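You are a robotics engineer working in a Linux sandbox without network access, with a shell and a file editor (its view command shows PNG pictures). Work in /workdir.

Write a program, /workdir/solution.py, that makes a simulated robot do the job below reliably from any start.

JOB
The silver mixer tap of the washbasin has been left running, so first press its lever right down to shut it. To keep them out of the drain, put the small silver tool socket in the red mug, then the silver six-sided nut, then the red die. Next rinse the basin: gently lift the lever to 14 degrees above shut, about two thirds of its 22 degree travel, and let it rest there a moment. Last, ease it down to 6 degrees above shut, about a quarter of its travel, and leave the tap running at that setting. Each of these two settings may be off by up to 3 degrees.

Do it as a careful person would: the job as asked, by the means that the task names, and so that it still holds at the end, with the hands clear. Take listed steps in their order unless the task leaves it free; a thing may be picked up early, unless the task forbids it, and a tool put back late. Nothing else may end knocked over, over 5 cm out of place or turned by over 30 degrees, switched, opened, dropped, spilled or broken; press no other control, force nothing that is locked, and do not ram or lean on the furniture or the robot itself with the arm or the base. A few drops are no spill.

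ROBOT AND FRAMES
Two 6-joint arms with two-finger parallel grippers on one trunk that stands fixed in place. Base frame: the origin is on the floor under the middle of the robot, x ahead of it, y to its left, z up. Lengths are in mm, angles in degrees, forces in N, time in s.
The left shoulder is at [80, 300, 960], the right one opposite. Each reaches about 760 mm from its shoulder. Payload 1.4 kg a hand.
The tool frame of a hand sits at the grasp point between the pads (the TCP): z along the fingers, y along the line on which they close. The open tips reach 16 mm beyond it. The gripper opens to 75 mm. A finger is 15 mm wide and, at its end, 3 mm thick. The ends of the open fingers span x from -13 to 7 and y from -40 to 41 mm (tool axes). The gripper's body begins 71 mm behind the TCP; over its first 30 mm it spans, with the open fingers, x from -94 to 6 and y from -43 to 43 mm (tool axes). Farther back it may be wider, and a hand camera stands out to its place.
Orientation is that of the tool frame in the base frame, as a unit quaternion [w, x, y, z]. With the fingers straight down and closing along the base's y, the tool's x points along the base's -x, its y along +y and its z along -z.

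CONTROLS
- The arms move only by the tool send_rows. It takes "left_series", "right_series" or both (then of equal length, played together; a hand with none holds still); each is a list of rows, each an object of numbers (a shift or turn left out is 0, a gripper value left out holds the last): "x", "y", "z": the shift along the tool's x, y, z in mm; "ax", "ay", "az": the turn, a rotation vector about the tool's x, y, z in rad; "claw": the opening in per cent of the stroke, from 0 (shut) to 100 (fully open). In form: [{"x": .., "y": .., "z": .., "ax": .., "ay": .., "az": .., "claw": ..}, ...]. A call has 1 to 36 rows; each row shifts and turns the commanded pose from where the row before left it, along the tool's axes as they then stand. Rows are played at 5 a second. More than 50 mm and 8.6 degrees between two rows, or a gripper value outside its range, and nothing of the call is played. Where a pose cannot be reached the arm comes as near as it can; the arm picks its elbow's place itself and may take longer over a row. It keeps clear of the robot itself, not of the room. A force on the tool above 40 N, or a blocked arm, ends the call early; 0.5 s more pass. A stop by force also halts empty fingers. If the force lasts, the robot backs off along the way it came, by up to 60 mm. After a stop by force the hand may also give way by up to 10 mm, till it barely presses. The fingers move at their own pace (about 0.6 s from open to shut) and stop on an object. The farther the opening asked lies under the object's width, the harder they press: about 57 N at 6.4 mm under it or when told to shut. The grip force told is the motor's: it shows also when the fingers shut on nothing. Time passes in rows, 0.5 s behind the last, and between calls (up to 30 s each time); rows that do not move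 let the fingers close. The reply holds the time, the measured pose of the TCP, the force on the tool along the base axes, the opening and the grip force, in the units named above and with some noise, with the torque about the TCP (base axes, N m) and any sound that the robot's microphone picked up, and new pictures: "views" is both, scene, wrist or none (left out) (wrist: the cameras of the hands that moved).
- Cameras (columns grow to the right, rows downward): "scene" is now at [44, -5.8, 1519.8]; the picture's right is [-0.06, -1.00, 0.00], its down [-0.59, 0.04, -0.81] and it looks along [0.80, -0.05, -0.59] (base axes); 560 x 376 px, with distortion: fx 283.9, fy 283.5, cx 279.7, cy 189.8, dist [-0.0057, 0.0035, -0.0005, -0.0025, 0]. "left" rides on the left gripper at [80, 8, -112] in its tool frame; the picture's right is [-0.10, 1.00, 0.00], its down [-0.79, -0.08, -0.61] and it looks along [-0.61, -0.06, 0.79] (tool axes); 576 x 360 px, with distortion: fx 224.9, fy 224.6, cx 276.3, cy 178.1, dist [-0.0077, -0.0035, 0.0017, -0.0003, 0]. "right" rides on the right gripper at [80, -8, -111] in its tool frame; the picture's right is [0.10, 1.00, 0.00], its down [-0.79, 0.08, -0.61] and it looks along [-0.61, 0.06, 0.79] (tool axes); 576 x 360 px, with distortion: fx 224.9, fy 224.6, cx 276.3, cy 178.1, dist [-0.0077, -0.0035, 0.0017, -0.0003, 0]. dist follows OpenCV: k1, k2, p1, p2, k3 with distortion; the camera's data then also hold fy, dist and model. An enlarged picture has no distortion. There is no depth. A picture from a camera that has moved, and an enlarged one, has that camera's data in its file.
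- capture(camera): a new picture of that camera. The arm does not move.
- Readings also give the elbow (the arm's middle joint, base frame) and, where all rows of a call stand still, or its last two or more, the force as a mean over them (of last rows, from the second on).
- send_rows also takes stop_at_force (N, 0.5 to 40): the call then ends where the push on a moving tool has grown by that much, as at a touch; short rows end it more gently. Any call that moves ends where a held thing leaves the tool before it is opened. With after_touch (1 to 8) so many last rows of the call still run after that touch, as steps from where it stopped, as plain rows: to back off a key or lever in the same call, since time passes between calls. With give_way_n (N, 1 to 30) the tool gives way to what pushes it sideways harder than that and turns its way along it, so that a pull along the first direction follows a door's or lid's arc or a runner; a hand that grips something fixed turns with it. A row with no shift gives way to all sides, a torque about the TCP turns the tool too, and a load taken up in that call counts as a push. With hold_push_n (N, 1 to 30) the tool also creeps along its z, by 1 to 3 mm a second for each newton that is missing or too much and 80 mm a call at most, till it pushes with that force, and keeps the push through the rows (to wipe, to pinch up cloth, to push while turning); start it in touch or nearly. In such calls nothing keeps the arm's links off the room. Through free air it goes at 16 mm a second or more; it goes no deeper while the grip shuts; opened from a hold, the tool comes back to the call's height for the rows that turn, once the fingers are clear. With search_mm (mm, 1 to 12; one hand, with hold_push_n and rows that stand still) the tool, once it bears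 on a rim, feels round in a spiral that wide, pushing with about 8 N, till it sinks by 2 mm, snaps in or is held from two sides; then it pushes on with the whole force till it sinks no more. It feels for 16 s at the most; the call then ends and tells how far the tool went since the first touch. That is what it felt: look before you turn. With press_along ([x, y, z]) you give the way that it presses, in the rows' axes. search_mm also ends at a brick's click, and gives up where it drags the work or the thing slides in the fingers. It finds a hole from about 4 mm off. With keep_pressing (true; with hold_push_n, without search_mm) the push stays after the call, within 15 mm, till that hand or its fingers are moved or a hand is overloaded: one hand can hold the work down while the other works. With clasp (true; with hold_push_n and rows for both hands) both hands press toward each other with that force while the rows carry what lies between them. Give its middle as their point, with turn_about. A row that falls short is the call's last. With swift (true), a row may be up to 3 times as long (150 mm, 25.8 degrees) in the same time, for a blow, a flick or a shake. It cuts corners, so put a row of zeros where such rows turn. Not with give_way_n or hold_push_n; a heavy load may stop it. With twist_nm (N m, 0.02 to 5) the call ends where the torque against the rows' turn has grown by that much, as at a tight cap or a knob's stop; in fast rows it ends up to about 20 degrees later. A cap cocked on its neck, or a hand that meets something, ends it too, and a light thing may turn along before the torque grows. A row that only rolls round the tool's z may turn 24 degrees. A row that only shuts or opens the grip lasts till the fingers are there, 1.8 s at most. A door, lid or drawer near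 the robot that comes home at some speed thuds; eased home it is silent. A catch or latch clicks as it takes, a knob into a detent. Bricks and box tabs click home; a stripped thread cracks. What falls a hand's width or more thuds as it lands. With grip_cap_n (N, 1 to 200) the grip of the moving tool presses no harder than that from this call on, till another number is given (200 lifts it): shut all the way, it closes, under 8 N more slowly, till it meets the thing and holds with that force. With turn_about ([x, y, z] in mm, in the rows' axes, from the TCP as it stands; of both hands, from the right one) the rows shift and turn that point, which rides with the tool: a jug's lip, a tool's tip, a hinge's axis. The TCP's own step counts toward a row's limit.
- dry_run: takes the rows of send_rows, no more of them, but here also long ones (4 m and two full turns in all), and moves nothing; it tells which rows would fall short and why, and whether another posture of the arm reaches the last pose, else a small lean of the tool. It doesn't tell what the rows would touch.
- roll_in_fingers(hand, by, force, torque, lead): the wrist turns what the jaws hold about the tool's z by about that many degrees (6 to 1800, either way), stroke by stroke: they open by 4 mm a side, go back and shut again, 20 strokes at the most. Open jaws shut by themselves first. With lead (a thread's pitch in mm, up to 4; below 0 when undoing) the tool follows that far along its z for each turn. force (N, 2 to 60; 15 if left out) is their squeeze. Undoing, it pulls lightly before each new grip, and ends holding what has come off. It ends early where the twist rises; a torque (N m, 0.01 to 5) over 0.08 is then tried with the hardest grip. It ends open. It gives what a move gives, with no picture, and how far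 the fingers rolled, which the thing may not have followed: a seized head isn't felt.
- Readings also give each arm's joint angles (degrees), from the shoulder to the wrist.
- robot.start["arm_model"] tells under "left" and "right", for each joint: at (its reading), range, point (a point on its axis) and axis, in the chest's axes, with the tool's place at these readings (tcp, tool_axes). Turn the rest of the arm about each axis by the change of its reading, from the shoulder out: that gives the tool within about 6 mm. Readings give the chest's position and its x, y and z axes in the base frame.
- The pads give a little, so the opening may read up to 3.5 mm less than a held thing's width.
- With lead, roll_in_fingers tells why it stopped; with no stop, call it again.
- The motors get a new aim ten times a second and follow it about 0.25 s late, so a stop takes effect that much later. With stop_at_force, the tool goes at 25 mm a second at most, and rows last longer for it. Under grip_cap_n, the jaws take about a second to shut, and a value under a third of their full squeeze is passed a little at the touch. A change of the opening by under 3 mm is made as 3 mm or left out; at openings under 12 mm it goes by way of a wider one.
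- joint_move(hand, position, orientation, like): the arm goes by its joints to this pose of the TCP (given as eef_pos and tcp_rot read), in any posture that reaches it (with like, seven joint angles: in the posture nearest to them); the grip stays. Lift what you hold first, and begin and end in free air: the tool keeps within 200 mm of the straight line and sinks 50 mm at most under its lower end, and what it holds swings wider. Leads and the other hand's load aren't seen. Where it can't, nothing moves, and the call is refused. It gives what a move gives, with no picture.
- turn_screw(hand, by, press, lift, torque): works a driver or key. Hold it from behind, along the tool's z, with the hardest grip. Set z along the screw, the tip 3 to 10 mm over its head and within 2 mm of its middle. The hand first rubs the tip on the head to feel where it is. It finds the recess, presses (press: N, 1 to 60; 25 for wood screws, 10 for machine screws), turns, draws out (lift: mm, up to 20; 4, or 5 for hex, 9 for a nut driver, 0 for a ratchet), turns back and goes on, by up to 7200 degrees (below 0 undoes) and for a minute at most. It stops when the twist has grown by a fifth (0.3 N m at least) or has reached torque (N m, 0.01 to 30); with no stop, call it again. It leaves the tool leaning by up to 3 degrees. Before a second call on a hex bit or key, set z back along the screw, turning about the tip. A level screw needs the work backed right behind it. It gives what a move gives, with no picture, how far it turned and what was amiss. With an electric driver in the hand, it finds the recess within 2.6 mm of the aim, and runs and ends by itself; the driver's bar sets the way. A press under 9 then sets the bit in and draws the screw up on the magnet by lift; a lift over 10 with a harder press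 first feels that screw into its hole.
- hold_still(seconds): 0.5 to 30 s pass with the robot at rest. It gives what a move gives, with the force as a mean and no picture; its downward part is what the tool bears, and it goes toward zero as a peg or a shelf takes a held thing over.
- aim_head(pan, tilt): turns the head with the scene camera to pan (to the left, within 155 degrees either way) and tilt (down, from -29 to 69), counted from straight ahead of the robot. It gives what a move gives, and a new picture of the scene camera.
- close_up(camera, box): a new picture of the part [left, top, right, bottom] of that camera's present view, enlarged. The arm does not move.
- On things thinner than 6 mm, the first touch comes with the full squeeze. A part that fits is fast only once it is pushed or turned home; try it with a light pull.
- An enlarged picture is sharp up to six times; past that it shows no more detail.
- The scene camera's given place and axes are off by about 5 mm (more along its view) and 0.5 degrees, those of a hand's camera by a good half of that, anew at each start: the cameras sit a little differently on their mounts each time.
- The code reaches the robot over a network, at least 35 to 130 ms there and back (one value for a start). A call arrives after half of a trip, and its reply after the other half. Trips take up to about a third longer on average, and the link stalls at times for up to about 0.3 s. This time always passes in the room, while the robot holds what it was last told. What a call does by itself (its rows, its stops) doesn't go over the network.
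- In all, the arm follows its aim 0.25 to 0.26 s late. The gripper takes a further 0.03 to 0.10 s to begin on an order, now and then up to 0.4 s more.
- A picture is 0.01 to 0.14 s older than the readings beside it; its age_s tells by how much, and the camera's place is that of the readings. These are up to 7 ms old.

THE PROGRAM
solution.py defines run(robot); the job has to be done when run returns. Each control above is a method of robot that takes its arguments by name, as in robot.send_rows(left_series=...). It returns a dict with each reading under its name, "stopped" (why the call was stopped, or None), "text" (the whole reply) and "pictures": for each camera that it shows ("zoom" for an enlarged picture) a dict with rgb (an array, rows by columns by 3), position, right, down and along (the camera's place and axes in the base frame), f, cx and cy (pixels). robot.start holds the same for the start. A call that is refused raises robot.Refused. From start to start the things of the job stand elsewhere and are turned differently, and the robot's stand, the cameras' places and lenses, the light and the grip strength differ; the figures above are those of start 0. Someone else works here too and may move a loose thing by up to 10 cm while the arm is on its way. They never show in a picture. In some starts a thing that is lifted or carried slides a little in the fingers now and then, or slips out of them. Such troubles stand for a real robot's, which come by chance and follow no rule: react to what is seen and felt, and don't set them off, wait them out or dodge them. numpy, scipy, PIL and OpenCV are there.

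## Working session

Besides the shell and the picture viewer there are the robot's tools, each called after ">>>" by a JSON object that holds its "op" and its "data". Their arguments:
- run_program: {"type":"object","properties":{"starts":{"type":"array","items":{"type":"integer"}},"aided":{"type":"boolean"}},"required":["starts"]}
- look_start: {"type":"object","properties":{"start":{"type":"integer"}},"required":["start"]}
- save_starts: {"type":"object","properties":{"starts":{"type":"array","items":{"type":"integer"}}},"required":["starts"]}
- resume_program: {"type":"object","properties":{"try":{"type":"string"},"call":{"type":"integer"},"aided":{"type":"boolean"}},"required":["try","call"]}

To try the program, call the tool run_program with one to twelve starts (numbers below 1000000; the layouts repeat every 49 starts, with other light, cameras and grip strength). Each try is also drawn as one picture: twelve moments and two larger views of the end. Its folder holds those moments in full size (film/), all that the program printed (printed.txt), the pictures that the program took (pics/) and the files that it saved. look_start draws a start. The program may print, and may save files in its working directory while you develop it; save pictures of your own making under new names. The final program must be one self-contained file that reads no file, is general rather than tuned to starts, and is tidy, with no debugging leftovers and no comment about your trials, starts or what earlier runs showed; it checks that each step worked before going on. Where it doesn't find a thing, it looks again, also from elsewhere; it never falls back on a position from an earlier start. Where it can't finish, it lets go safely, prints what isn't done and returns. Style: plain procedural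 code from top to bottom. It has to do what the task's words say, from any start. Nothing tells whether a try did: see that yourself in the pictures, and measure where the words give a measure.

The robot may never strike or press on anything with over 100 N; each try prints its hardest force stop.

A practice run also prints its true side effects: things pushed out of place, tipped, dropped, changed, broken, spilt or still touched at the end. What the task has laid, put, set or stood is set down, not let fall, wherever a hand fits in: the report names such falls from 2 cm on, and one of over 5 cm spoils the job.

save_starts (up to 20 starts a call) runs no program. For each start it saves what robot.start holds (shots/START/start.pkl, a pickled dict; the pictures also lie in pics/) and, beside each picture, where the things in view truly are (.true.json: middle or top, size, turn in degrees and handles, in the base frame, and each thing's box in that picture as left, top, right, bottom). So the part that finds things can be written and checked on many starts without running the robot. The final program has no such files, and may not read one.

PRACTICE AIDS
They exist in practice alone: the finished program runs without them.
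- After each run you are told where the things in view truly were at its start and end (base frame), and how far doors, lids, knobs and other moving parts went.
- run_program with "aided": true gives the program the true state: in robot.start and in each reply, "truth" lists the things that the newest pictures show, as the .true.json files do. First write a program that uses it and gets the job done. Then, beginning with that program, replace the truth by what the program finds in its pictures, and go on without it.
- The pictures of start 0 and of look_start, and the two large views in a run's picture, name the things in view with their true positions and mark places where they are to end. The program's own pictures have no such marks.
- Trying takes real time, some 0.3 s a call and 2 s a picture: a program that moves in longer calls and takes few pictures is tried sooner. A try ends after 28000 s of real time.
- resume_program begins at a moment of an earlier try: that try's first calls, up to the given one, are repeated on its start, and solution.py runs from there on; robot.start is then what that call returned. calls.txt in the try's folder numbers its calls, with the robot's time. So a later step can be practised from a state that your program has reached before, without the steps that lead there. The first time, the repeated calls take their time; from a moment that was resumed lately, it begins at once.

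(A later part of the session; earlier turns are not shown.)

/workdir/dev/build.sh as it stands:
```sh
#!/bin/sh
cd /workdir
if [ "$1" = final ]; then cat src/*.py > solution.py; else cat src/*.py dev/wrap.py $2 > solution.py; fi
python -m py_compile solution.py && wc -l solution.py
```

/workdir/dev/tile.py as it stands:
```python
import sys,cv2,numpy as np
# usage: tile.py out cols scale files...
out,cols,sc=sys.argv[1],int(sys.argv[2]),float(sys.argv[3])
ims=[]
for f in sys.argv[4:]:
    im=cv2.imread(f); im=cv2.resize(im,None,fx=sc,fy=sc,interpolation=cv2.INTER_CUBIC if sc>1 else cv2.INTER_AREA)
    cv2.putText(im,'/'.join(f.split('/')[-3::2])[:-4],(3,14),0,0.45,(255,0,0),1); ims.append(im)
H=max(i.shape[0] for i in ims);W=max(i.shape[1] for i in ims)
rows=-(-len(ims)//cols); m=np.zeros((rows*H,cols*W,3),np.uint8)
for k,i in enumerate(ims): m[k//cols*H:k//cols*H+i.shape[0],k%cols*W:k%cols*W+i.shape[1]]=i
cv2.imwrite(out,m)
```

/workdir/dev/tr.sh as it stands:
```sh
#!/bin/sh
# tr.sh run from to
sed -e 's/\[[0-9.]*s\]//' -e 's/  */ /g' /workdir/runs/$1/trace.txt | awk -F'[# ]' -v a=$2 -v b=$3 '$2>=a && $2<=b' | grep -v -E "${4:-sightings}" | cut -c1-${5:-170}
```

>>> {"op": "run_program", "data": {"starts": [30,31,32,33,34,35,36,37,38,39]}}

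```text
start 30: the program ran to its end; ended at 229 s after 195 calls; force stops 0; side effects: none; picture: runs/027_start30/film.png
truly, at the start (base frame, mm): tap lever middle [826.0, -279.0, 1001.0], turned to 20.0 degrees (shut 0.0, open 22.0); socket middle [486.0, -136.0, 863.0], turned -130.0 degrees; mug middle [533.0, 95.0, 898.0], turned 87.0 degrees; nut middle [496.0, -37.0, 854.0], turned -93.0 degrees; dice middle [487.0, -2.0, 858.0], turned -6.0 degrees; plug middle [837.0, -379.0, 863.0], turned -93.0 degrees
truly, at the end (base frame, mm): tap lever middle [822.0, -279.0, 997.0], turned to 6.1 degrees (shut 0.0, open 22.0); mug middle [533.0, 95.0, 898.0], turned 87.0 degrees; nut middle [550.0, 91.0, 860.0], turned -138.0 degrees; dice middle [528.0, 91.0, 864.0], turned 82.0 degrees; guest towel middle [456.0, -725.0, 1114.0], its own corners [[383.0, -731.0, 987.0], [541.0, -745.0, 993.0], [523.0, -717.0, 991.0], [365.0, -709.0, 1000.0]], 7% lying open
truly, parts that move: tap lever turns from 0 (shut) to 22 (open) degrees: 20 at the start, -0 to 20 on the way, 6.1 at the end; soap dispenser pump slides from 0 (shut) to 13 (open) mm: -0 at the start, -0 to -0 on the way, -0 at the end; left vanity unit door turns from 0 (shut) to 108 (open) degrees: 0 at the start, 0 to 0 on the way, 0 at the end
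The job is done.

start 31: the program ran to its end; ended at 205 s after 193 calls; force stops 0; side effects: none; picture: runs/027_start31/film.png
truly, at the start (base frame, mm): tap lever middle [785.0, -301.0, 1001.0], turned to 20.0 degrees (shut 0.0, open 22.0); socket middle [451.0, -122.0, 863.0], turned 159.0 degrees; mug middle [517.0, 91.0, 898.0], turned 83.0 degrees; nut middle [457.0, -45.0, 854.0], turned 138.0 degrees; dice middle [484.0, 4.0, 858.0], turned -137.0 degrees; plug middle [790.0, -402.0, 863.0], turned -97.0 degrees
truly, at the end (base frame, mm): tap lever middle [781.0, -301.0, 998.0], turned to 7.0 degrees (shut 0.0, open 22.0); mug middle [517.0, 92.0, 898.0], turned 83.0 degrees; dice middle [531.0, 81.0, 864.0], turned -155.0 degrees; guest towel middle [386.0, -722.0, 1114.0], its own corners [[313.0, -724.0, 987.0], [470.0, -748.0, 993.0], [454.0, -718.0, 991.0], [297.0, -700.0, 1000.0]], 7% lying open
truly, parts that move: tap lever turns from 0 (shut) to 22 (open) degrees: 20 at the start, -0 to 20 on the way, 7 at the end; soap dispenser pump slides from 0 (shut) to 13 (open) mm: -0 at the start, -0 to -0 on the way, -0 at the end; left vanity unit door turns from 0 (shut) to 108 (open) degrees: 0 at the start, 0 to 0 on the way, 0 at the end
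The job is done.

start 32: the program ran to its end; ended at 264 s after 218 calls; force stops 0; side effects: none; picture: runs/027_start32/film.png
truly, at the start (base frame, mm): tap lever middle [603.0, -590.0, 1001.0], turned to 20.0 degrees (shut 0.0, open 22.0); socket middle [467.0, -213.0, 863.0], turned 144.0 degrees; mug middle [622.0, -115.0, 898.0], turned 47.0 degrees; nut middle [444.0, -246.0, 854.0], turned -179.0 degrees; dice middle [507.0, -197.0, 858.0], turned -131.0 degrees; toothbrush middle [824.0, -390.0, 948.0], turned -109.0 degrees; plastic cup middle [832.0, -367.0, 900.0], turned -133.0 degrees; left vanity unit door middle [486.0, -210.0, 461.0], turned to 0.0 degrees (shut 0.0, open 108.0); toothbrush middle [841.0, -344.0, 948.0], turned 75.0 degrees
truly, at the end (base frame, mm): tap lever middle [600.0, -588.0, 998.0], turned to 6.8 degrees (shut 0.0, open 22.0); mug middle [623.0, -115.0, 898.0], turned 47.0 degrees; guest towel middle [32.0, -690.0, 1114.0], its own corners [[-28.0, -648.0, 987.0], [84.0, -761.0, 993.0], [88.0, -727.0, 991.0], [-27.0, -619.0, 1000.0]], 7% lying open; soap dispenser pump middle [409.0, -820.0, 1008.0], slid to -0.0 (shut 0.0, open 13.0); soap dispenser middle [400.0, -825.0, 918.0], turned -153.0 degrees; plug middle [546.0, -674.0, 863.0], turned -133.0 degrees
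truly, parts that move: tap lever turns from 0 (shut) to 22 (open) degrees: 20 at the start, -0 to 20 on the way, 6.8 at the end; left vanity unit door turns from 0 (shut) to 108 (open) degrees: 0 at the start, 0 to 0 on the way, 0 at the end; soap dispenser pump slides from 0 (shut) to 13 (open) mm: -0 at the start, -0 to -0 on the way, -0 at the end
The job is done.

start 33: the program ran to its end; ended at 232 s after 200 calls; force stops 0; side effects: none; picture: runs/027_start33/film.png
truly, at the start (base frame, mm): tap lever middle [847.0, -206.0, 1001.0], turned to 20.0 degrees (shut 0.0, open 22.0); socket middle [509.0, -10.0, 863.0], turned -91.0 degrees; mug middle [542.0, 158.0, 898.0], turned 89.0 degrees; nut middle [498.0, 37.0, 854.0], turned 140.0 degrees; dice middle [515.0, 77.0, 858.0], turned -111.0 degrees; guest towel middle [492.0, -664.0, 1114.0], its own corners [[419.0, -673.0, 987.0], [578.0, -681.0, 993.0], [559.0, -654.0, 991.0], [400.0, -651.0, 1000.0]], 7% lying open; right vanity unit door middle [498.0, -396.0, 461.0], turned to 0.0 degrees (shut 0.0, open 108.0)
truly, at the end (base frame, mm): tap lever middle [843.0, -206.0, 998.0], turned to 6.4 degrees (shut 0.0, open 22.0); socket middle [546.0, 150.0, 864.0], turned 77.0 degrees; mug middle [541.0, 158.0, 898.0], turned 89.0 degrees; nut middle [545.0, 132.0, 860.0], turned -119.0 degrees; dice middle [547.0, 161.0, 876.0], turned 163.0 degrees; guest towel middle [492.0, -664.0, 1114.0], its own corners [[419.0, -673.0, 987.0], [578.0, -681.0, 993.0], [559.0, -654.0, 991.0], [400.0, -651.0, 1000.0]], 7% lying open
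truly, parts that move: tap lever turns from 0 (shut) to 22 (open) degrees: 20 at the start, -0 to 20 on the way, 6.4 at the end; right vanity unit door turns from 0 (shut) to 108 (open) degrees: 0 at the start, 0 to 0 on the way, 0 at the end; soap dispenser pump slides from 0 (shut) to 13 (open) mm: -0 at the start, -0 to -0 on the way, -0 at the end; left vanity unit door turns from 0 (shut) to 108 (open) degrees: 0 at the start, 0 to 0 on the way, 0 at the end
The job is done.

start 34: the program ran to its end; ended at 211 s after 193 calls; force stops 0; side effects: none; picture: runs/027_start34/film.png
truly, at the start (base frame, mm): tap lever middle [810.0, -294.0, 1001.0], turned to 20.0 degrees (shut 0.0, open 22.0); socket middle [464.0, -124.0, 863.0], turned 81.0 degrees; mug middle [528.0, 88.0, 898.0], turned 85.0 degrees; nut middle [474.0, -72.0, 854.0], turned -174.0 degrees; dice middle [484.0, -21.0, 858.0], turned -12.0 degrees; plug middle [819.0, -395.0, 863.0], turned -95.0 degrees
truly, at the end (base frame, mm): tap lever middle [807.0, -294.0, 998.0], turned to 6.7 degrees (shut 0.0, open 22.0); mug middle [528.0, 88.0, 898.0], turned 85.0 degrees; dice middle [540.0, 50.0, 864.0], turned 118.0 degrees; guest towel middle [428.0, -729.0, 1114.0], its own corners [[355.0, -734.0, 987.0], [513.0, -752.0, 993.0], [495.0, -723.0, 991.0], [337.0, -711.0, 1000.0]], 7% lying open
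truly, parts that move: tap lever turns from 0 (shut) to 22 (open) degrees: 20 at the start, -0 to 20 on the way, 6.7 at the end; soap dispenser pump slides from 0 (shut) to 13 (open) mm: -0 at the start, -0 to -0 on the way, -0 at the end; left vanity unit door turns from 0 (shut) to 108 (open) degrees: 0 at the start, 0 to 0 on the way, 0 at the end
The job is done.

start 35: the program ran to its end; ended at 235 s after 211 calls; force stops 0; side effects: none; picture: runs/027_start35/film.png
truly, at the start (base frame, mm): tap lever middle [838.0, -275.0, 1001.0], turned to 20.0 degrees (shut 0.0, open 22.0); socket middle [508.0, -67.0, 863.0], turned 55.0 degrees; mug middle [557.0, 108.0, 898.0], turned 85.0 degrees; nut middle [502.0, -23.0, 854.0], turned 104.0 degrees; dice middle [624.0, 121.0, 858.0], turned -41.0 degrees
truly, at the end (base frame, mm): tap lever middle [835.0, -275.0, 998.0], turned to 7.5 degrees (shut 0.0, open 22.0); socket middle [541.0, 80.0, 864.0], turned -116.0 degrees; mug middle [556.0, 108.0, 898.0], turned 85.0 degrees; nut middle [562.0, 89.0, 860.0], turned 96.0 degrees; guest towel middle [455.0, -710.0, 1114.0], its own corners [[381.0, -714.0, 987.0], [539.0, -733.0, 993.0], [522.0, -704.0, 991.0], [364.0, -691.0, 1000.0]], 7% lying open
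truly, parts that move: tap lever turns from 0 (shut) to 22 (open) degrees: 20 at the start, -0 to 20 on the way, 7.5 at the end; soap dispenser pump slides from 0 (shut) to 13 (open) mm: -0 at the start, -0 to -0 on the way, -0 at the end; left vanity unit door turns from 0 (shut) to 108 (open) degrees: 0 at the start, 0 to 0 on the way, 0 at the end
Not done: put the die in the mug

start 36: the program ran to its end; ended at 216 s after 203 calls; force stops 0; side effects: none; picture: runs/027_start36/film.png
truly, at the start (base frame, mm): tap lever middle [858.0, -123.0, 1001.0], turned to 20.0 degrees (shut 0.0, open 22.0); socket middle [512.0, -33.0, 863.0], turned -3.0 degrees; mug middle [547.0, 236.0, 898.0], turned 90.0 degrees; nut middle [517.0, 102.0, 854.0], turned -90.0 degrees; dice middle [510.0, 149.0, 858.0], turned 179.0 degrees; right vanity unit door middle [513.0, -320.0, 461.0], turned to 0.0 degrees (shut 0.0, open 108.0)
truly, at the end (base frame, mm): tap lever middle [855.0, -123.0, 998.0], turned to 7.4 degrees (shut 0.0, open 22.0); socket middle [541.0, 231.0, 864.0], turned 138.0 degrees; mug middle [547.0, 235.0, 898.0], turned 90.0 degrees; nut middle [564.0, 233.0, 864.0], turned 40.0 degrees; guest towel middle [512.0, -587.0, 1114.0], its own corners [[439.0, -598.0, 987.0], [598.0, -603.0, 993.0], [579.0, -576.0, 991.0], [420.0, -577.0, 1000.0]], 7% lying open
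truly, parts that move: tap lever turns from 0 (shut) to 22 (open) degrees: 20 at the start, -0 to 20 on the way, 7.4 at the end; right vanity unit door turns from 0 (shut) to 108 (open) degrees: 0 at the start, 0 to 0 on the way, 0 at the end; soap dispenser pump slides from 0 (shut) to 13 (open) mm: -0 at the start, -0 to -0 on the way, -0 at the end; left vanity unit door turns from 0 (shut) to 108 (open) degrees: 0 at the start, 0 to 0 on the way, 0 at the end
The job is done.

start 37: the program ran to its end; ended at 1015 s after 686 calls; force stops 2, the hardest at 47 N; side effects: none; picture: runs/027_start37/film.png
truly, at the start (base frame, mm): tap lever middle [546.0, -669.0, 1001.0], turned to 20.0 degrees (shut 0.0, open 22.0); socket middle [396.0, -299.0, 863.0], turned -133.0 degrees; mug middle [534.0, -194.0, 898.0], turned 50.0 degrees; nut middle [426.0, -278.0, 854.0], turned -130.0 degrees; dice middle [467.0, -245.0, 858.0], turned 157.0 degrees; plug middle [496.0, -756.0, 863.0], turned -130.0 degrees; soap dispenser middle [360.0, -916.0, 918.0], turned -150.0 degrees; soap dispenser pump middle [368.0, -911.0, 1008.0], slid to -0.0 (shut 0.0, open 13.0); guest towel middle [-16.0, -806.0, 1114.0], its own corners [[-79.0, -768.0, 987.0], [40.0, -873.0, 993.0], [42.0, -840.0, 991.0], [-80.0, -739.0, 1000.0]], 7% lying open; right vanity unit door middle [155.0, -600.0, 461.0], turned to 0.0 degrees (shut 0.0, open 108.0)
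truly, at the end (base frame, mm): tap lever middle [543.0, -666.0, 996.0], turned to -0.0 degrees (shut 0.0, open 22.0); mug middle [534.0, -194.0, 898.0], turned 50.0 degrees; nut middle [623.0, -431.0, 722.0], turned -65.0 degrees; dice middle [333.0, -540.0, 720.0], turned -23.0 degrees; plug middle [496.0, -756.0, 863.0], turned -130.0 degrees; guest towel middle [-16.0, -806.0, 1114.0], its own corners [[-79.0, -768.0, 987.0], [40.0, -873.0, 993.0], [42.0, -840.0, 991.0], [-80.0, -739.0, 1000.0]], 7% lying open; soap dispenser pump middle [368.0, -911.0, 1008.0], slid to -0.0 (shut 0.0, open 13.0); soap dispenser middle [360.0, -916.0, 918.0], turned -150.0 degrees
truly, parts that move: tap lever turns from 0 (shut) to 22 (open) degrees: 20 at the start, -0 to 20 on the way, -0 at the end; soap dispenser pump slides from 0 (shut) to 13 (open) mm: -0 at the start, -0 to -0 on the way, -0 at the end; right vanity unit door turns from 0 (shut) to 108 (open) degrees: 0 at the start, 0 to 0 on the way, 0 at the end; left vanity unit door turns from 0 (shut) to 108 (open) degrees: 0 at the start, 0 to 0 on the way, 0 at the end
Not done: put the nut in the mug; put the die in the mug; rinse the basin; leave the tap running low

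start 38: the program ran to its end; ended at 222 s after 195 calls; force stops 0; side effects: none; picture: runs/027_start38/film.png
truly, at the start (base frame, mm): tap lever middle [848.0, -197.0, 1001.0], turned to 20.0 degrees (shut 0.0, open 22.0); socket middle [495.0, -30.0, 863.0], turned -120.0 degrees; mug middle [524.0, 150.0, 898.0], turned 92.0 degrees; nut middle [499.0, 16.0, 854.0], turned -88.0 degrees; dice middle [501.0, 65.0, 858.0], turned 166.0 degrees
truly, at the end (base frame, mm): tap lever middle [845.0, -197.0, 998.0], turned to 7.7 degrees (shut 0.0, open 22.0); socket middle [530.0, 149.0, 864.0], turned -81.0 degrees; mug middle [523.0, 150.0, 898.0], turned 92.0 degrees; nut middle [523.0, 130.0, 860.0], turned -78.0 degrees; dice middle [542.0, 124.0, 864.0], turned -134.0 degrees; guest towel middle [518.0, -673.0, 1114.0], its own corners [[446.0, -686.0, 987.0], [605.0, -686.0, 993.0], [585.0, -660.0, 991.0], [426.0, -666.0, 1000.0]], 7% lying open
truly, parts that move: tap lever turns from 0 (shut) to 22 (open) degrees: 20 at the start, -0 to 20 on the way, 7.7 at the end; soap dispenser pump slides from 0 (shut) to 13 (open) mm: -0 at the start, -0 to -0 on the way, -0 at the end; left vanity unit door turns from 0 (shut) to 108 (open) degrees: 0 at the start, 0 to 0 on the way, 0 at the end
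The job is done.

start 39: the program ran to its end; ended at 221 s after 199 calls; force stops 0; side effects: none; picture: runs/027_start39/film.png
truly, at the start (base frame, mm): tap lever middle [833.0, -112.0, 1001.0], turned to 20.0 degrees (shut 0.0, open 22.0); socket middle [461.0, 28.0, 863.0], turned -77.0 degrees; mug middle [491.0, 218.0, 898.0], turned 95.0 degrees; nut middle [473.0, 82.0, 854.0], turned -85.0 degrees; dice middle [454.0, 124.0, 858.0], turned -41.0 degrees; right vanity unit door middle [506.0, -338.0, 461.0], turned to 0.0 degrees (shut 0.0, open 108.0)
truly, at the end (base frame, mm): tap lever middle [830.0, -112.0, 998.0], turned to 7.4 degrees (shut 0.0, open 22.0); socket middle [499.0, 181.0, 864.0], turned 124.0 degrees; mug middle [491.0, 218.0, 898.0], turned 95.0 degrees; nut middle [491.0, 202.0, 860.0], turned -95.0 degrees; dice middle [489.0, 220.0, 864.0], turned 6.0 degrees; guest towel middle [528.0, -605.0, 1114.0], its own corners [[457.0, -621.0, 987.0], [615.0, -613.0, 993.0], [594.0, -587.0, 991.0], [436.0, -602.0, 1000.0]], 7% lying open
truly, parts that move: tap lever turns from 0 (shut) to 22 (open) degrees: 20 at the start, -0 to 20 on the way, 7.4 at the end; right vanity unit door turns from 0 (shut) to 108 (open) degrees: 0 at the start, 0 to 0 on the way, 0 at the end; soap dispenser pump slides from 0 (shut) to 13 (open) mm: -0 at the start, -0 to -0 on the way, -0 at the end; left vanity unit door turns from 0 (shut) to 108 (open) degrees: 0 at the start, 0 to 0 on the way, 0 at the end
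The job is done.
```

View /workdir/runs/027_start35/film.png

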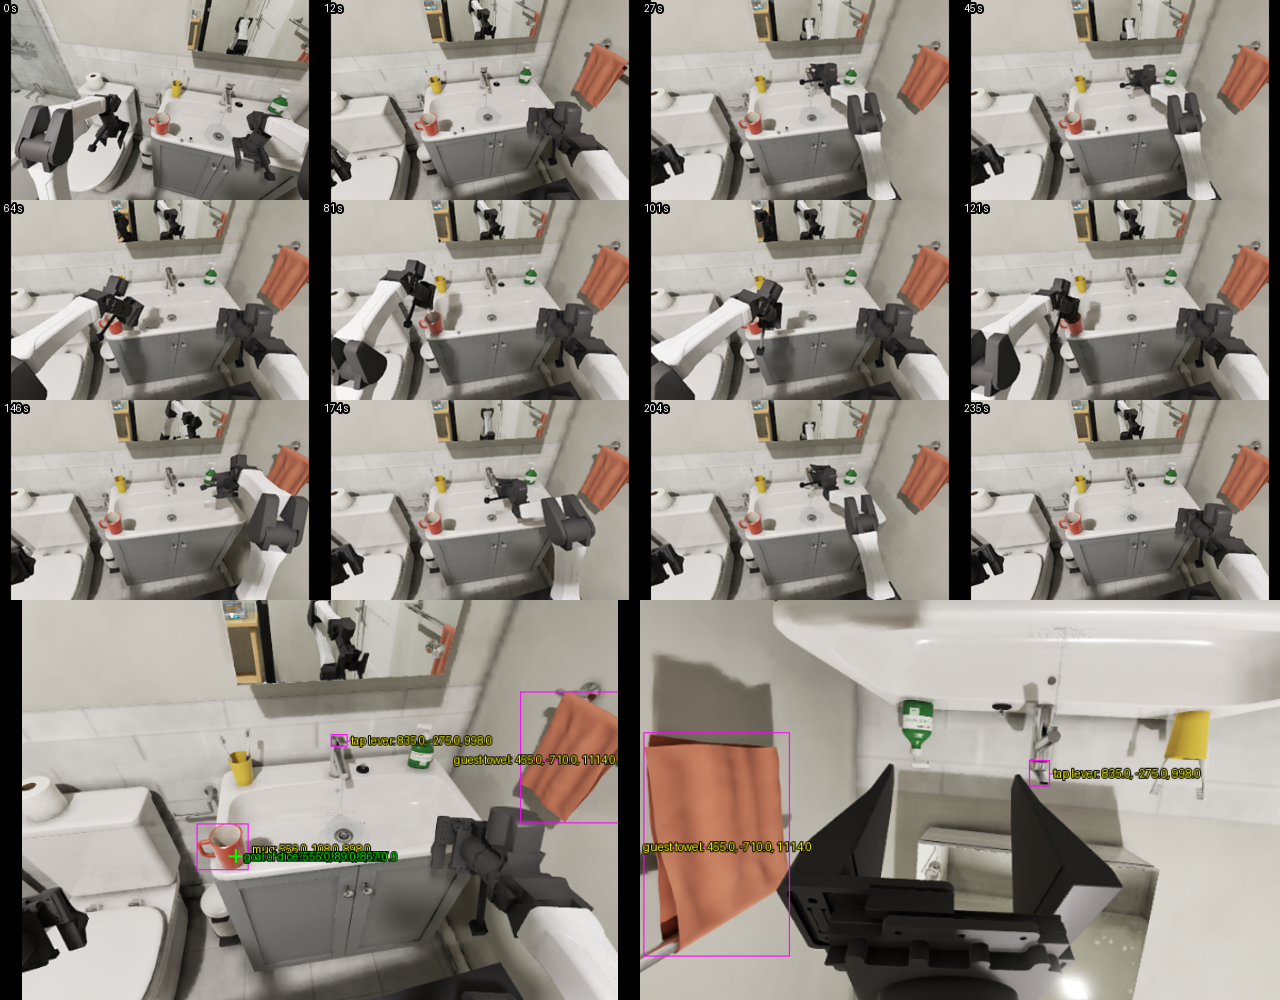

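View /workdir/runs/027_start37/film.png

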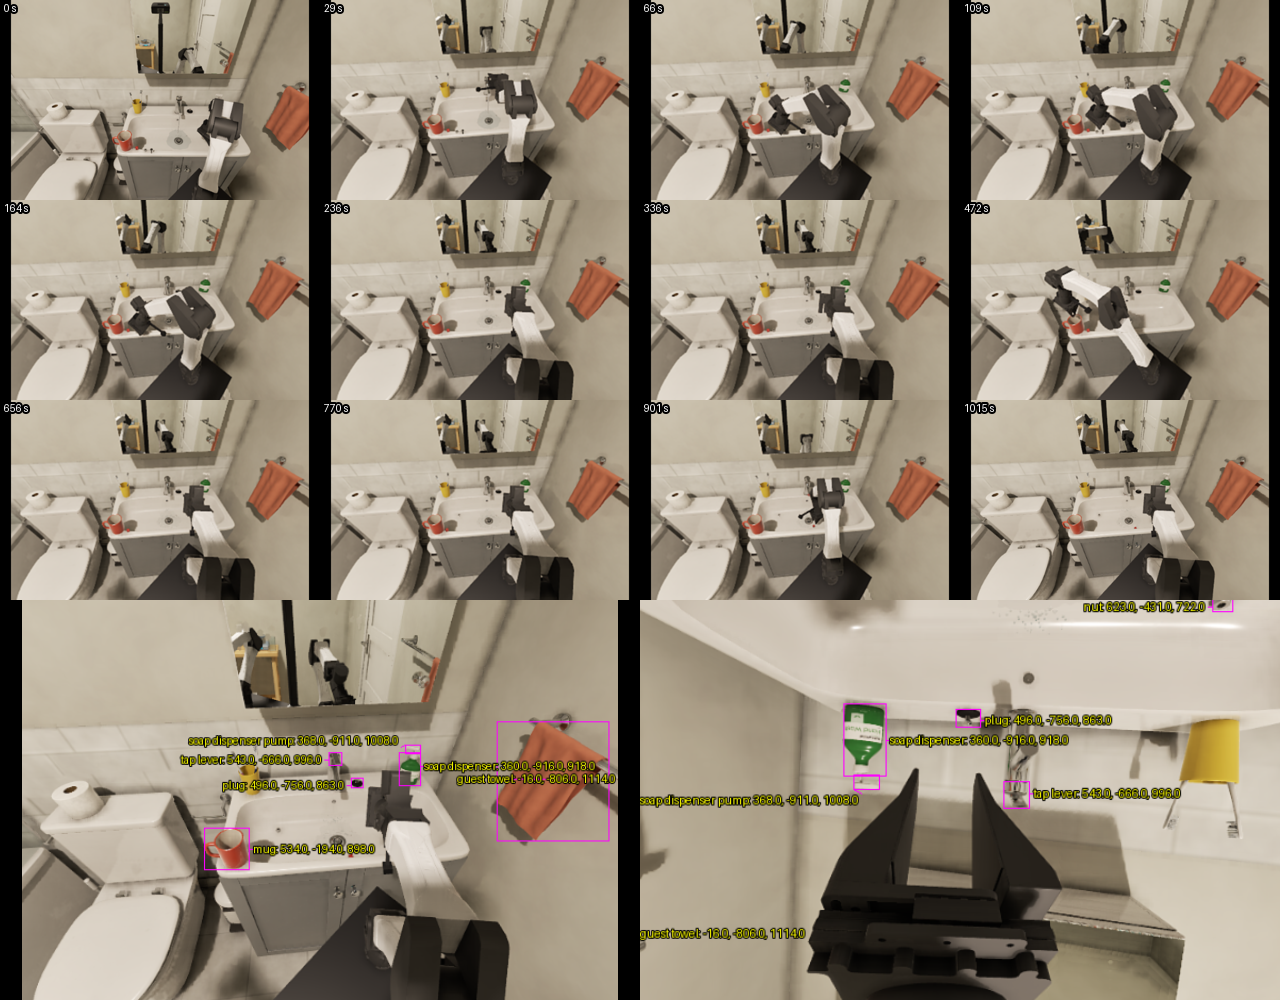

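```bash
cd /workdir; md5sum solution.py dev/final_027.py; ls runs/027_start37 runs/027_start37/film; ls runs/027_start37/pics | head -100 | tr '\n' ' '; echo; ls runs/027_start35/pics | grep png | tr '\n' ' '
```

```text
888c45a46b8e23373fb8bfdad3edb96b  solution.py
888c45a46b8e23373fb8bfdad3edb96b  dev/final_027.py
runs/027_start37:
calls.txt
film
film.png
pics
printed.txt
solution.py

runs/027_start37/film:
00_0s.png
01_29s.png
02_66s.png
03_109s.png
04_164s.png
05_236s.png
06_336s.png
07_472s.png
08_656s.png
09_770s.png
10_901s.png
11_1015s.png
000_left.json 000_left.png 000_right.json 000_right.png 000_scene.json 000_scene.png 009_scene.json 009_scene.png 010_scene.json 010_scene.png 013_zoom.json 013_zoom.png 014_zoom.json 014_zoom.png 015_zoom.json 015_zoom.png 018_zoom.json 018_zoom.png 020_zoom.json 020_zoom.png 022_zoom.json 022_zoom.png 025_zoom.json 025_zoom.png 027_zoom.json 027_zoom.png 029_zoom.json 029_zoom.png 032_zoom.json 032_zoom.png 034_zoom.json 034_zoom.png 036_zoom.json 036_zoom.png 039_zoom.json 039_zoom.png 044_zoom.json 044_zoom.png 047_zoom.json 047_zoom.png 051_zoom.json 051_zoom.png 052_zoom.json 052_zoom.png 055_zoom.json 055_zoom.png 058_zoom.json 058_zoom.png 060_zoom.json 060_zoom.png 063_zoom.json 063_zoom.png 069_zoom.json 069_zoom.png 071_zoom.json 071_zoom.png 075_zoom.json 075_zoom.png 078_zoom.json 078_zoom.png 081_zoom.json 081_zoom.png 084_zoom.json 084_zoom.png 095_zoom.json 095_zoom.png 098_zoom.json 098_zoom.png 101_zoom.json 101_zoom.png 103_zoom.json 103_zoom.png 105_zoom.json 105_zoom.png 111_zoom.json 111_zoom.png 115_zoom.json 115_zoom.png 118_zoom.json 118_zoom.png 121_zoom.json 121_zoom.png 124_zoom.json 124_zoom.png 134_zoom.json 134_zoom.png 137_zoom.json 137_zoom.png 140_zoom.json 140_zoom.png 142_zoom.json 142_zoom.png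 144_zoom.json 144_zoom.png 150_zoom.json 150_zoom.png 153_zoom.json 153_zoom.png 156_zoom.json 156_zoom.png 
000_left.png 000_right.png 000_scene.png 009_scene.png 010_scene.png 013_zoom.png 014_zoom.png 015_zoom.png 018_zoom.png 020_zoom.png 022_zoom.png 025_zoom.png 027_zoom.png 029_zoom.png 032_zoom.png 034_zoom.png 036_zoom.png 039_zoom.png 041_zoom.png 047_zoom.png 051_zoom.png 055_zoom.png 056_zoom.png 057_zoom.png 058_zoom.png 059_zoom.png 060_zoom.png 061_zoom.png 062_zoom.png 063_zoom.png 066_zoom.png 070_zoom.png 073_zoom.png 075_zoom.png 077_zoom.png 084_zoom.png 086_zoom.png 088_zoom.png 093_zoom.png 094_zoom.png 095_zoom.png 096_zoom.png 097_zoom.png 099_zoom.png 100_zoom.png 101_zoom.png 102_zoom.png 103_zoom.png 104_zoom.png 105_zoom.png 106_zoom.png 107_zoom.png 108_zoom.png 109_zoom.png 112_zoom.png 116_zoom.png 118_zoom.png 121_zoom.png 127_zoom.png 129_zoom.png 131_zoom.png 136_zoom.png 137_zoom.png 138_zoom.png 139_zoom.png 140_zoom.png 141_zoom.png 142_zoom.png 144_zoom.png 145_zoom.png 146_zoom.png 147_zoom.png 148_zoom.png 149_zoom.png 150_zoom.png 151_zoom.png 152_zoom.png 154_zoom.png 158_zoom.png 162_zoom.png 165_zoom.png 169_zoom.png 173_zoom.png 177_zoom.png 179_zoom.png 181_zoom.png 183_zoom.png 185_zoom.png 188_zoom.png 190_zoom.png 192_zoom.png 194_zoom.png 197_zoom.png 199_zoom.png 204_zoom.png 208_zoom.png 210_zoom.png 212_zoom.png 214_zoom.png 216_zoom.png 218_zoom.png 221_zoom.png 223_zoom.png 225_zoom.png 227_zoom.png 229_zoom.png 231_zoom.png 234_zoom.png 238_zoom.png 241_zoom.png 
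```

```bash
cd /workdir && P=runs/027_start37/pics; ls $P | grep png | sed -n 24,75p | cut -c1-3 | tr '\n' ' '; python dev/tile.py dev/t.png 4 0.6 $P/063_zoom.png $P/069_zoom.png $P/071_zoom.png $P/075_zoom.png $P/078_zoom.png $P/081_zoom.png $P/084_zoom.png $P/095_zoom.png $P/103_zoom.png $P/105_zoom.png $P/111_zoom.png $P/115_zoom.png $P/118_zoom.png $P/121_zoom.png $P/124_zoom.png $P/134_zoom.png
```

```text
058 060 063 069 071 075 078 081 084 095 098 101 103 105 111 115 118 121 124 134 137 140 142 144 150 153 156 158 160 164 165 166 167 169 170 171 172 173 175 178 180 183 185 190 194 196 199 202 212 213 215 218 
```

View /workdir/dev/t.png

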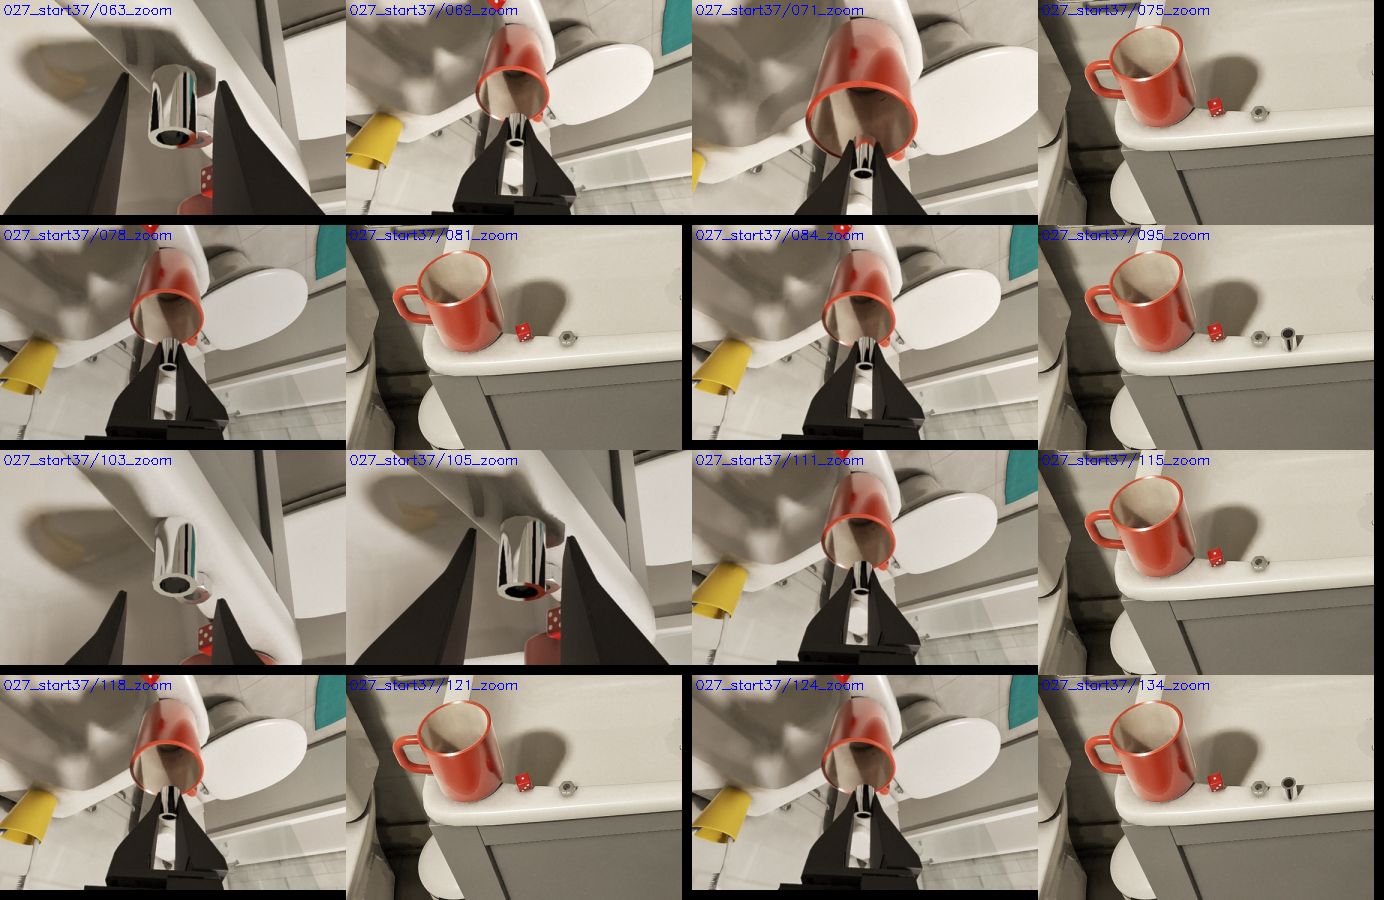

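```bash
cd /workdir
cat > dev/x_short.py <<'E'
_stow=stow
def rinse(robot,hand): return []
def shut_tap(robot,hand): return True
E
dev/build.sh dev dev/x_short.py
```

```text
1253 solution.py
```

>>> {"op": "run_program", "data": {"starts": [37,35], "aided": true}}

```text
start 37: the program ran to its end; ended at 1148 s after 725 calls; force stops 0; side effects: socket on the floor; mug broken; picture: runs/028_start37/film.png
truly, at the start (base frame, mm): tap lever middle [546.0, -669.0, 1001.0], turned to 20.0 degrees (shut 0.0, open 22.0); socket middle [396.0, -299.0, 863.0], turned -133.0 degrees; mug middle [534.0, -194.0, 898.0], turned 50.0 degrees; nut middle [426.0, -278.0, 854.0], turned -130.0 degrees; dice middle [467.0, -245.0, 858.0], turned 157.0 degrees; plug middle [496.0, -756.0, 863.0], turned -130.0 degrees; soap dispenser middle [360.0, -916.0, 918.0], turned -150.0 degrees; soap dispenser pump middle [368.0, -911.0, 1008.0], slid to -0.0 (shut 0.0, open 13.0); guest towel middle [-16.0, -806.0, 1114.0], its own corners [[-79.0, -768.0, 987.0], [40.0, -873.0, 993.0], [42.0, -840.0, 991.0], [-80.0, -739.0, 1000.0]], 7% lying open; right vanity unit door middle [155.0, -600.0, 461.0], turned to 0.0 degrees (shut 0.0, open 108.0)
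truly, at the end (base frame, mm): tap lever middle [546.0, -669.0, 1001.0], turned to 20.0 degrees (shut 0.0, open 22.0); mug middle [-113662.0, -130933.0, -59951.0], turned 55.0 degrees; dice middle [341.0, -663.0, 719.0], turned 11.0 degrees; plug middle [496.0, -756.0, 863.0], turned -130.0 degrees; soap dispenser pump middle [368.0, -911.0, 1008.0], slid to -0.0 (shut 0.0, open 13.0); guest towel middle [-16.0, -806.0, 1114.0], its own corners [[-79.0, -768.0, 987.0], [40.0, -873.0, 993.0], [42.0, -840.0, 991.0], [-80.0, -739.0, 1000.0]], 7% lying open; soap dispenser middle [360.0, -916.0, 918.0], turned -150.0 degrees
truly, parts that move: tap lever turns from 0 (shut) to 22 (open) degrees: 20 at the start, 20 to 20 on the way, 20 at the end; soap dispenser pump slides from 0 (shut) to 13 (open) mm: -0 at the start, -0 to -0 on the way, -0 at the end; right vanity unit door turns from 0 (shut) to 108 (open) degrees: 0 at the start, 0 to 0 on the way, 0 at the end; left vanity unit door turns from 0 (shut) to 108 (open) degrees: 0 at the start, 0 to 0 on the way, 0 at the end
#44 t69 put_in_mug ==> False [0.7s]
#77 t125 put_in_mug ==> False [0.6s]
#112 t182 put_in_mug ==> False [0.7s]
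#145 t238 put_in_mug ==> False [0.6s]
#178 t293 put_in_mug ==> False [0.6s]
#213 t350 put_in_mug ==> False [0.7s]
#283 t449 put_in_mug ==> False [0.6s]
#341 t546 put_in_mug ==> False [0.6s]
#399 t644 put_in_mug ==> False [0.6s]
#457 t743 put_in_mug ==> False [0.6s]
#515 t844 put_in_mug ==> False [0.6s]
#516 !! None ['heard: thud']
#522 t855 hover_over ==> False [0.2s]
#563 t924 put_in_mug ==> False [0.6s]
#608 t998 put_in_mug ==> False [0.6s]
#613 !! None ['right hand out of reach, approached as far as the arm can: row 2 (row 2: joint 4 at its end (1 is at the shoulder); short by 13.0 mm an
#614 t1008 stow ==> False [28.1s]
#657 t1070 put_in_mug ==> False [1.0s]
#681 !! None ['heard: thud']
#704 t1120 put_in_mug ==> False [0.6s]
#705 !! None ['heard: thud']
#725 t1148 stow ==> False [5.5s]
Not done: put the nut in the mug; put the die in the mug; rinse the basin; leave the tap running low

start 35: the program ran to its end; ended at 130 s after 116 calls; force stops 0; side effects: none; picture: runs/028_start35/film.png
truly, at the start (base frame, mm): tap lever middle [838.0, -275.0, 1001.0], turned to 20.0 degrees (shut 0.0, open 22.0); socket middle [508.0, -67.0, 863.0], turned 55.0 degrees; mug middle [557.0, 108.0, 898.0], turned 85.0 degrees; nut middle [502.0, -23.0, 854.0], turned 104.0 degrees; dice middle [624.0, 121.0, 858.0], turned -41.0 degrees
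truly, at the end (base frame, mm): tap lever middle [838.0, -275.0, 1001.0], turned to 20.0 degrees (shut 0.0, open 22.0); socket middle [551.0, 76.0, 864.0], turned 60.0 degrees; mug middle [557.0, 108.0, 898.0], turned 85.0 degrees; nut middle [563.0, 88.0, 860.0], turned 33.0 degrees; guest towel middle [455.0, -710.0, 1114.0], its own corners [[381.0, -714.0, 987.0], [539.0, -733.0, 993.0], [522.0, -704.0, 991.0], [364.0, -691.0, 1000.0]], 7% lying open
truly, parts that move: tap lever turns from 0 (shut) to 22 (open) degrees: 20 at the start, 20 to 20 on the way, 20 at the end; left vanity unit door turns from 0 (shut) to 108 (open) degrees: 0 at the start, 0 to 0 on the way, 0 at the end; soap dispenser pump slides from 0 (shut) to 13 (open) mm: -0 at the start, -0 to -0 on the way, -0 at the end
#116 t130 stow ==> False [1.5s]
Not done: put the die in the mug
```

```bash
cd /workdir; dev/tr.sh 028_start37 8 50 sightings 150; grep "thing_from_hand mug" runs/028_start37/trace.txt | awk '{print $1, ($5=="None"?"N":"ok"), $(NF-1)}' | tr '\n' ';' | cut -c1-1500
```

```text
#9 t17 go right [ 239.9 -527.4 1010. ] err [ 0.6 0.6 -1.7] lean 0 q4 142 F [0.2, 0.8, -0.2] 
#10 t18 go left [ 350. 300. 1010.] err [ 0. -2.6 -5.3] lean 1 q4 142 F [-1.0, 1.3, 0.7] 
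#11 t18 tap_from_head [ 546.8 -666.3 984.4 0. 0.1 140.8 19.8] true [557.0, -677.0, 985.0] 20.0 s0.47 
#12 t18 check_mount left [ 3.1 0.4 -4.8] s0.71 
#13 t18 check_mount right [-5. 0. 3.1] s0.69 
#14 t18 survey mug 0.71 [317, -340, 95]/0/0 e51 | socket 0.65 [360, -190, 14]/0/-0 e11 | nut 0.70 [350, -226, 5]/18/-0 e11 | die 0.81 [338, -277, 9]/6
#14 t18 plan_grasp socket right swing 14 tilt 25 lean 0 gap 12 
#15 t22 go right [ 334.7 -306.4 990. ] err [ 1.3 0.6 -1.3] lean 1 q4 113 F [-2.4, -1.1, -2.6] 
#16 t22 thing_from_hand socket [15.4 -7.8 5.7 -1.3 -1.2 0. -0. ] in tool [-10.6 -12. 136.8] w 34.2 s0.66 
#17 t24 go right [ 400. -300.4 990. ] err [ 1.7 2.2 -0.9] lean 0 q4 101 F [-6.5, 0.4, -3.1] 
#18 t25 go right [ 400. -300.4 938.2] err [-1.4 1.8 -3.1] lean 0 q4 113 F [0.8, -0.1, 2.6] 
#19 t25 thing_from_hand socket [12. -8.4 4. -0.3 -2.7 -0. -0. ] in tool [27.7 -2. 62.2] w 34.2 s0.62 
#20 t26 go right [ 396.7 -300.9 903.2] err [-1. 0.1 -3.1] lean 0 q4 119 F [-1.0, 1.8, 1.5] 
#21 t26 thing_from_hand socket [12.5 -8.3 2.6 -1.4 -3.7 -0.1 -0. ] in tool [10.3 -0.5 33.3] w 34.2 s0.63 
#22 t28 go right [ 397. -300.9 872.2] err [-0.3 0.7 -0.8] lean 1 q4 124 F [0.2, 0.0, 1.5] 
#23 t28 thing_from_hand socket [ 9.4 -7.6 3.4 0.4 -2.3 -0.1 -0. ] in tool [1.3 0.7 4.9] w 34.2 s0.64 
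#24 t30 grip right 0 -> 15.3 51.2 N at [ 396.8 -300.4 871. ] 
#24 t30 pick_up ==> True 
#25 t32 go right [ 396.8 -300.4 930.5] err [-0.2 0.3 0.4] lean 0 q4 113 F [-0.1, -0.1, -1.8] 
#26 t34 go right [ 396.8 -300.4 990. ] err [-0.7 -0.1 1.1] lean 0 q4 101 F [-3.5, -0.4, -4.2] 
#27 t36 go right [ 513.3 -202.5 1004.7] err [-0.5 0.3 -1.2] lean 1 q4 47 F [-11.7, -3.3, -6.3] 
#28 t36 thing_from_hand mug None in tool None w 14.9 s0.56 
#29 t38 go right [ 512.8 -202.2 990. ] err [-1.7 -0.9 -5. ] lean 1 q4 53 F [8.1, 1.9, 1.9] 
#30 t41 go right [ 241.8 -525.9 1010. ] err [-0.9 2. -0.7] lean 0 q4 143 F [2.1, -1.4, 2.7] 
#31 t41 survey mug 0.71 [317, -340, 95]/0/0 e51 
#32 t48 go right [ 513.3 -202.5 1004.7] err [-1.6 -0.7 -3.2] lean 0 q4 47 F [-6.4, -0.4, -3.1] 
#33 t48 thing_from_hand mug [12.2 -2.6 5.2 0.8 -2.7 0.4 0. ] in tool [ 2.6 -4.7 53.9] w 14.9 s0.56 
#34 t49 go right [ 525.6 -205.1 979.9] err [-1.1 1.2 -3.1] lean 1 q4 51 F [0.4, 0.7, 1.7] 
#35 t49 thing_from_hand mug None in tool None w 14.9 s0.58 
#36 t50 go right [ 524.5 -203.9 990. ] err [-0.2 -0.2 -2.3] lean 0 q4 45 F [-6.7, -1.6, -3.1] 
#37 t54 go right [ 241.8 -525.9 1010. ] err [-1.3 -1.2 -0.9] lean 0 q4 143 F [0.9, -2.8, 2.7] 
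#38 t54 survey mug 0.71 [317, -340, 95]/0/0 e51 
#39 t61 go right [ 513.3 -202.5 1004.7] err [-0.6 -1.1 -2.9] lean 0 q4 47 F [-6.9, -1.5, -4.2] 
#40 t61 thing_from_hand mug None in tool None w 14.9 s0.57 
#41 t62 go right [ 512.7 -203.6 990. ] err [-1. -0.9 -6. ] lean 1 q4 53 F [11.1, 3.3, 3.4] 
#42 t65 go right [ 396.8 -300.4 990. ] err [ 0.6 -1.2 -1.4] lean 0 q4 102 F [5.5, 1.8, 1.9] 
#43 t67 go right [ 396.8 -300.4 929.8] err [-2.5 0.7 -3.5] lean 1 q4 114 F [-1.4, -0.8, 1.8] 
#44 t69 go right [ 396.8 -300.4 871. ] err [-2.5 -0.5 -0.3] lean 1 q4 123 F [-0.4, 1.0, 4.1] 
#44 t69 put_in_mug ==> False 
#45 t71 grip right 34 -> 33.7 0.1 N at [ 393.2 -297.9 871.3] 
#46 t72 go right [ 393.2 -297.9 930.6] err [ 0.8 -0.7 -0.9] lean 0 q4 113 F [0.9, 0.2, -0.9] 
#47 t74 go right [ 393.2 -297.9 990. ] err [-0.7 -1. -2.1] lean 0 q4 100 F [-0.4, 0.9, -1.3] 
#48 t77 go right [ 241.8 -525.9 1010. ] err [-1.1 1.9 1.9] lean 0 q4 143 F [1.8, -0.5, 1.8] 
#49 t77 survey mug 0.71 [317, -340, 95]/0/0 e51 | socket 0.66 [361, -187, 14]/0/0 e11 | nut 0.68 [350, -226, 5]/17/-0 e11 | die 0.81 [338, -277, 9]/63
#49 t77 plan_grasp socket right swing 7 tilt 30 lean 0 gap 13 
#50 t80 go right [ 320.4 -302.3 990. ] err [ 0.9 -0.1 -3.3] lean 1 q4 121 F [-3.0, 0.7, -1.9] 
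#28 N s0.56;#33 ok s0.56;#35 N s0.58;#40 N s0.57;#63 N s0.57;#68 N s0.57;#73 N s0.58;#96 N s0.56;#101 N s0.57;#106 ok s0.56;#108 N s0.57;#131 N s0.56;#136 N s0.56;#141 N s0.57;#164 N s0.55;#169 N s0.56;#174 N s0.55;#197 N s0.56;#202 ok s0.57;#204 N s0.58;#209 N s0.56;#232 N s0.55;#237 ok s0.55;#239 ok s0.57;#241 ok s0.45;#269 N s0.57;#274 N s0.58;#279 N s0.57;#327 N s0.57;#332 N s0.58;#337 N s0.57;#385 N s0.57;#390 N s0.56;#395 N s0.58;#443 N s0.57;#448 N s0.57;#453 N s0.57;#501 N s0.56;#506 N s0.58;#511 N s0.58;#547 N s0.59;#552 N s0.60;#557 N s0.57;#592 N s0.57;#597 N s0.59;#602 N s0.58;#633 ok s0.57;#635 ok s0.55;#637 N s0.27;#643 ok s0.57;#645 ok s0.55;#647 N s0.27;#653 N s0.59;#680 N s0.19;
```

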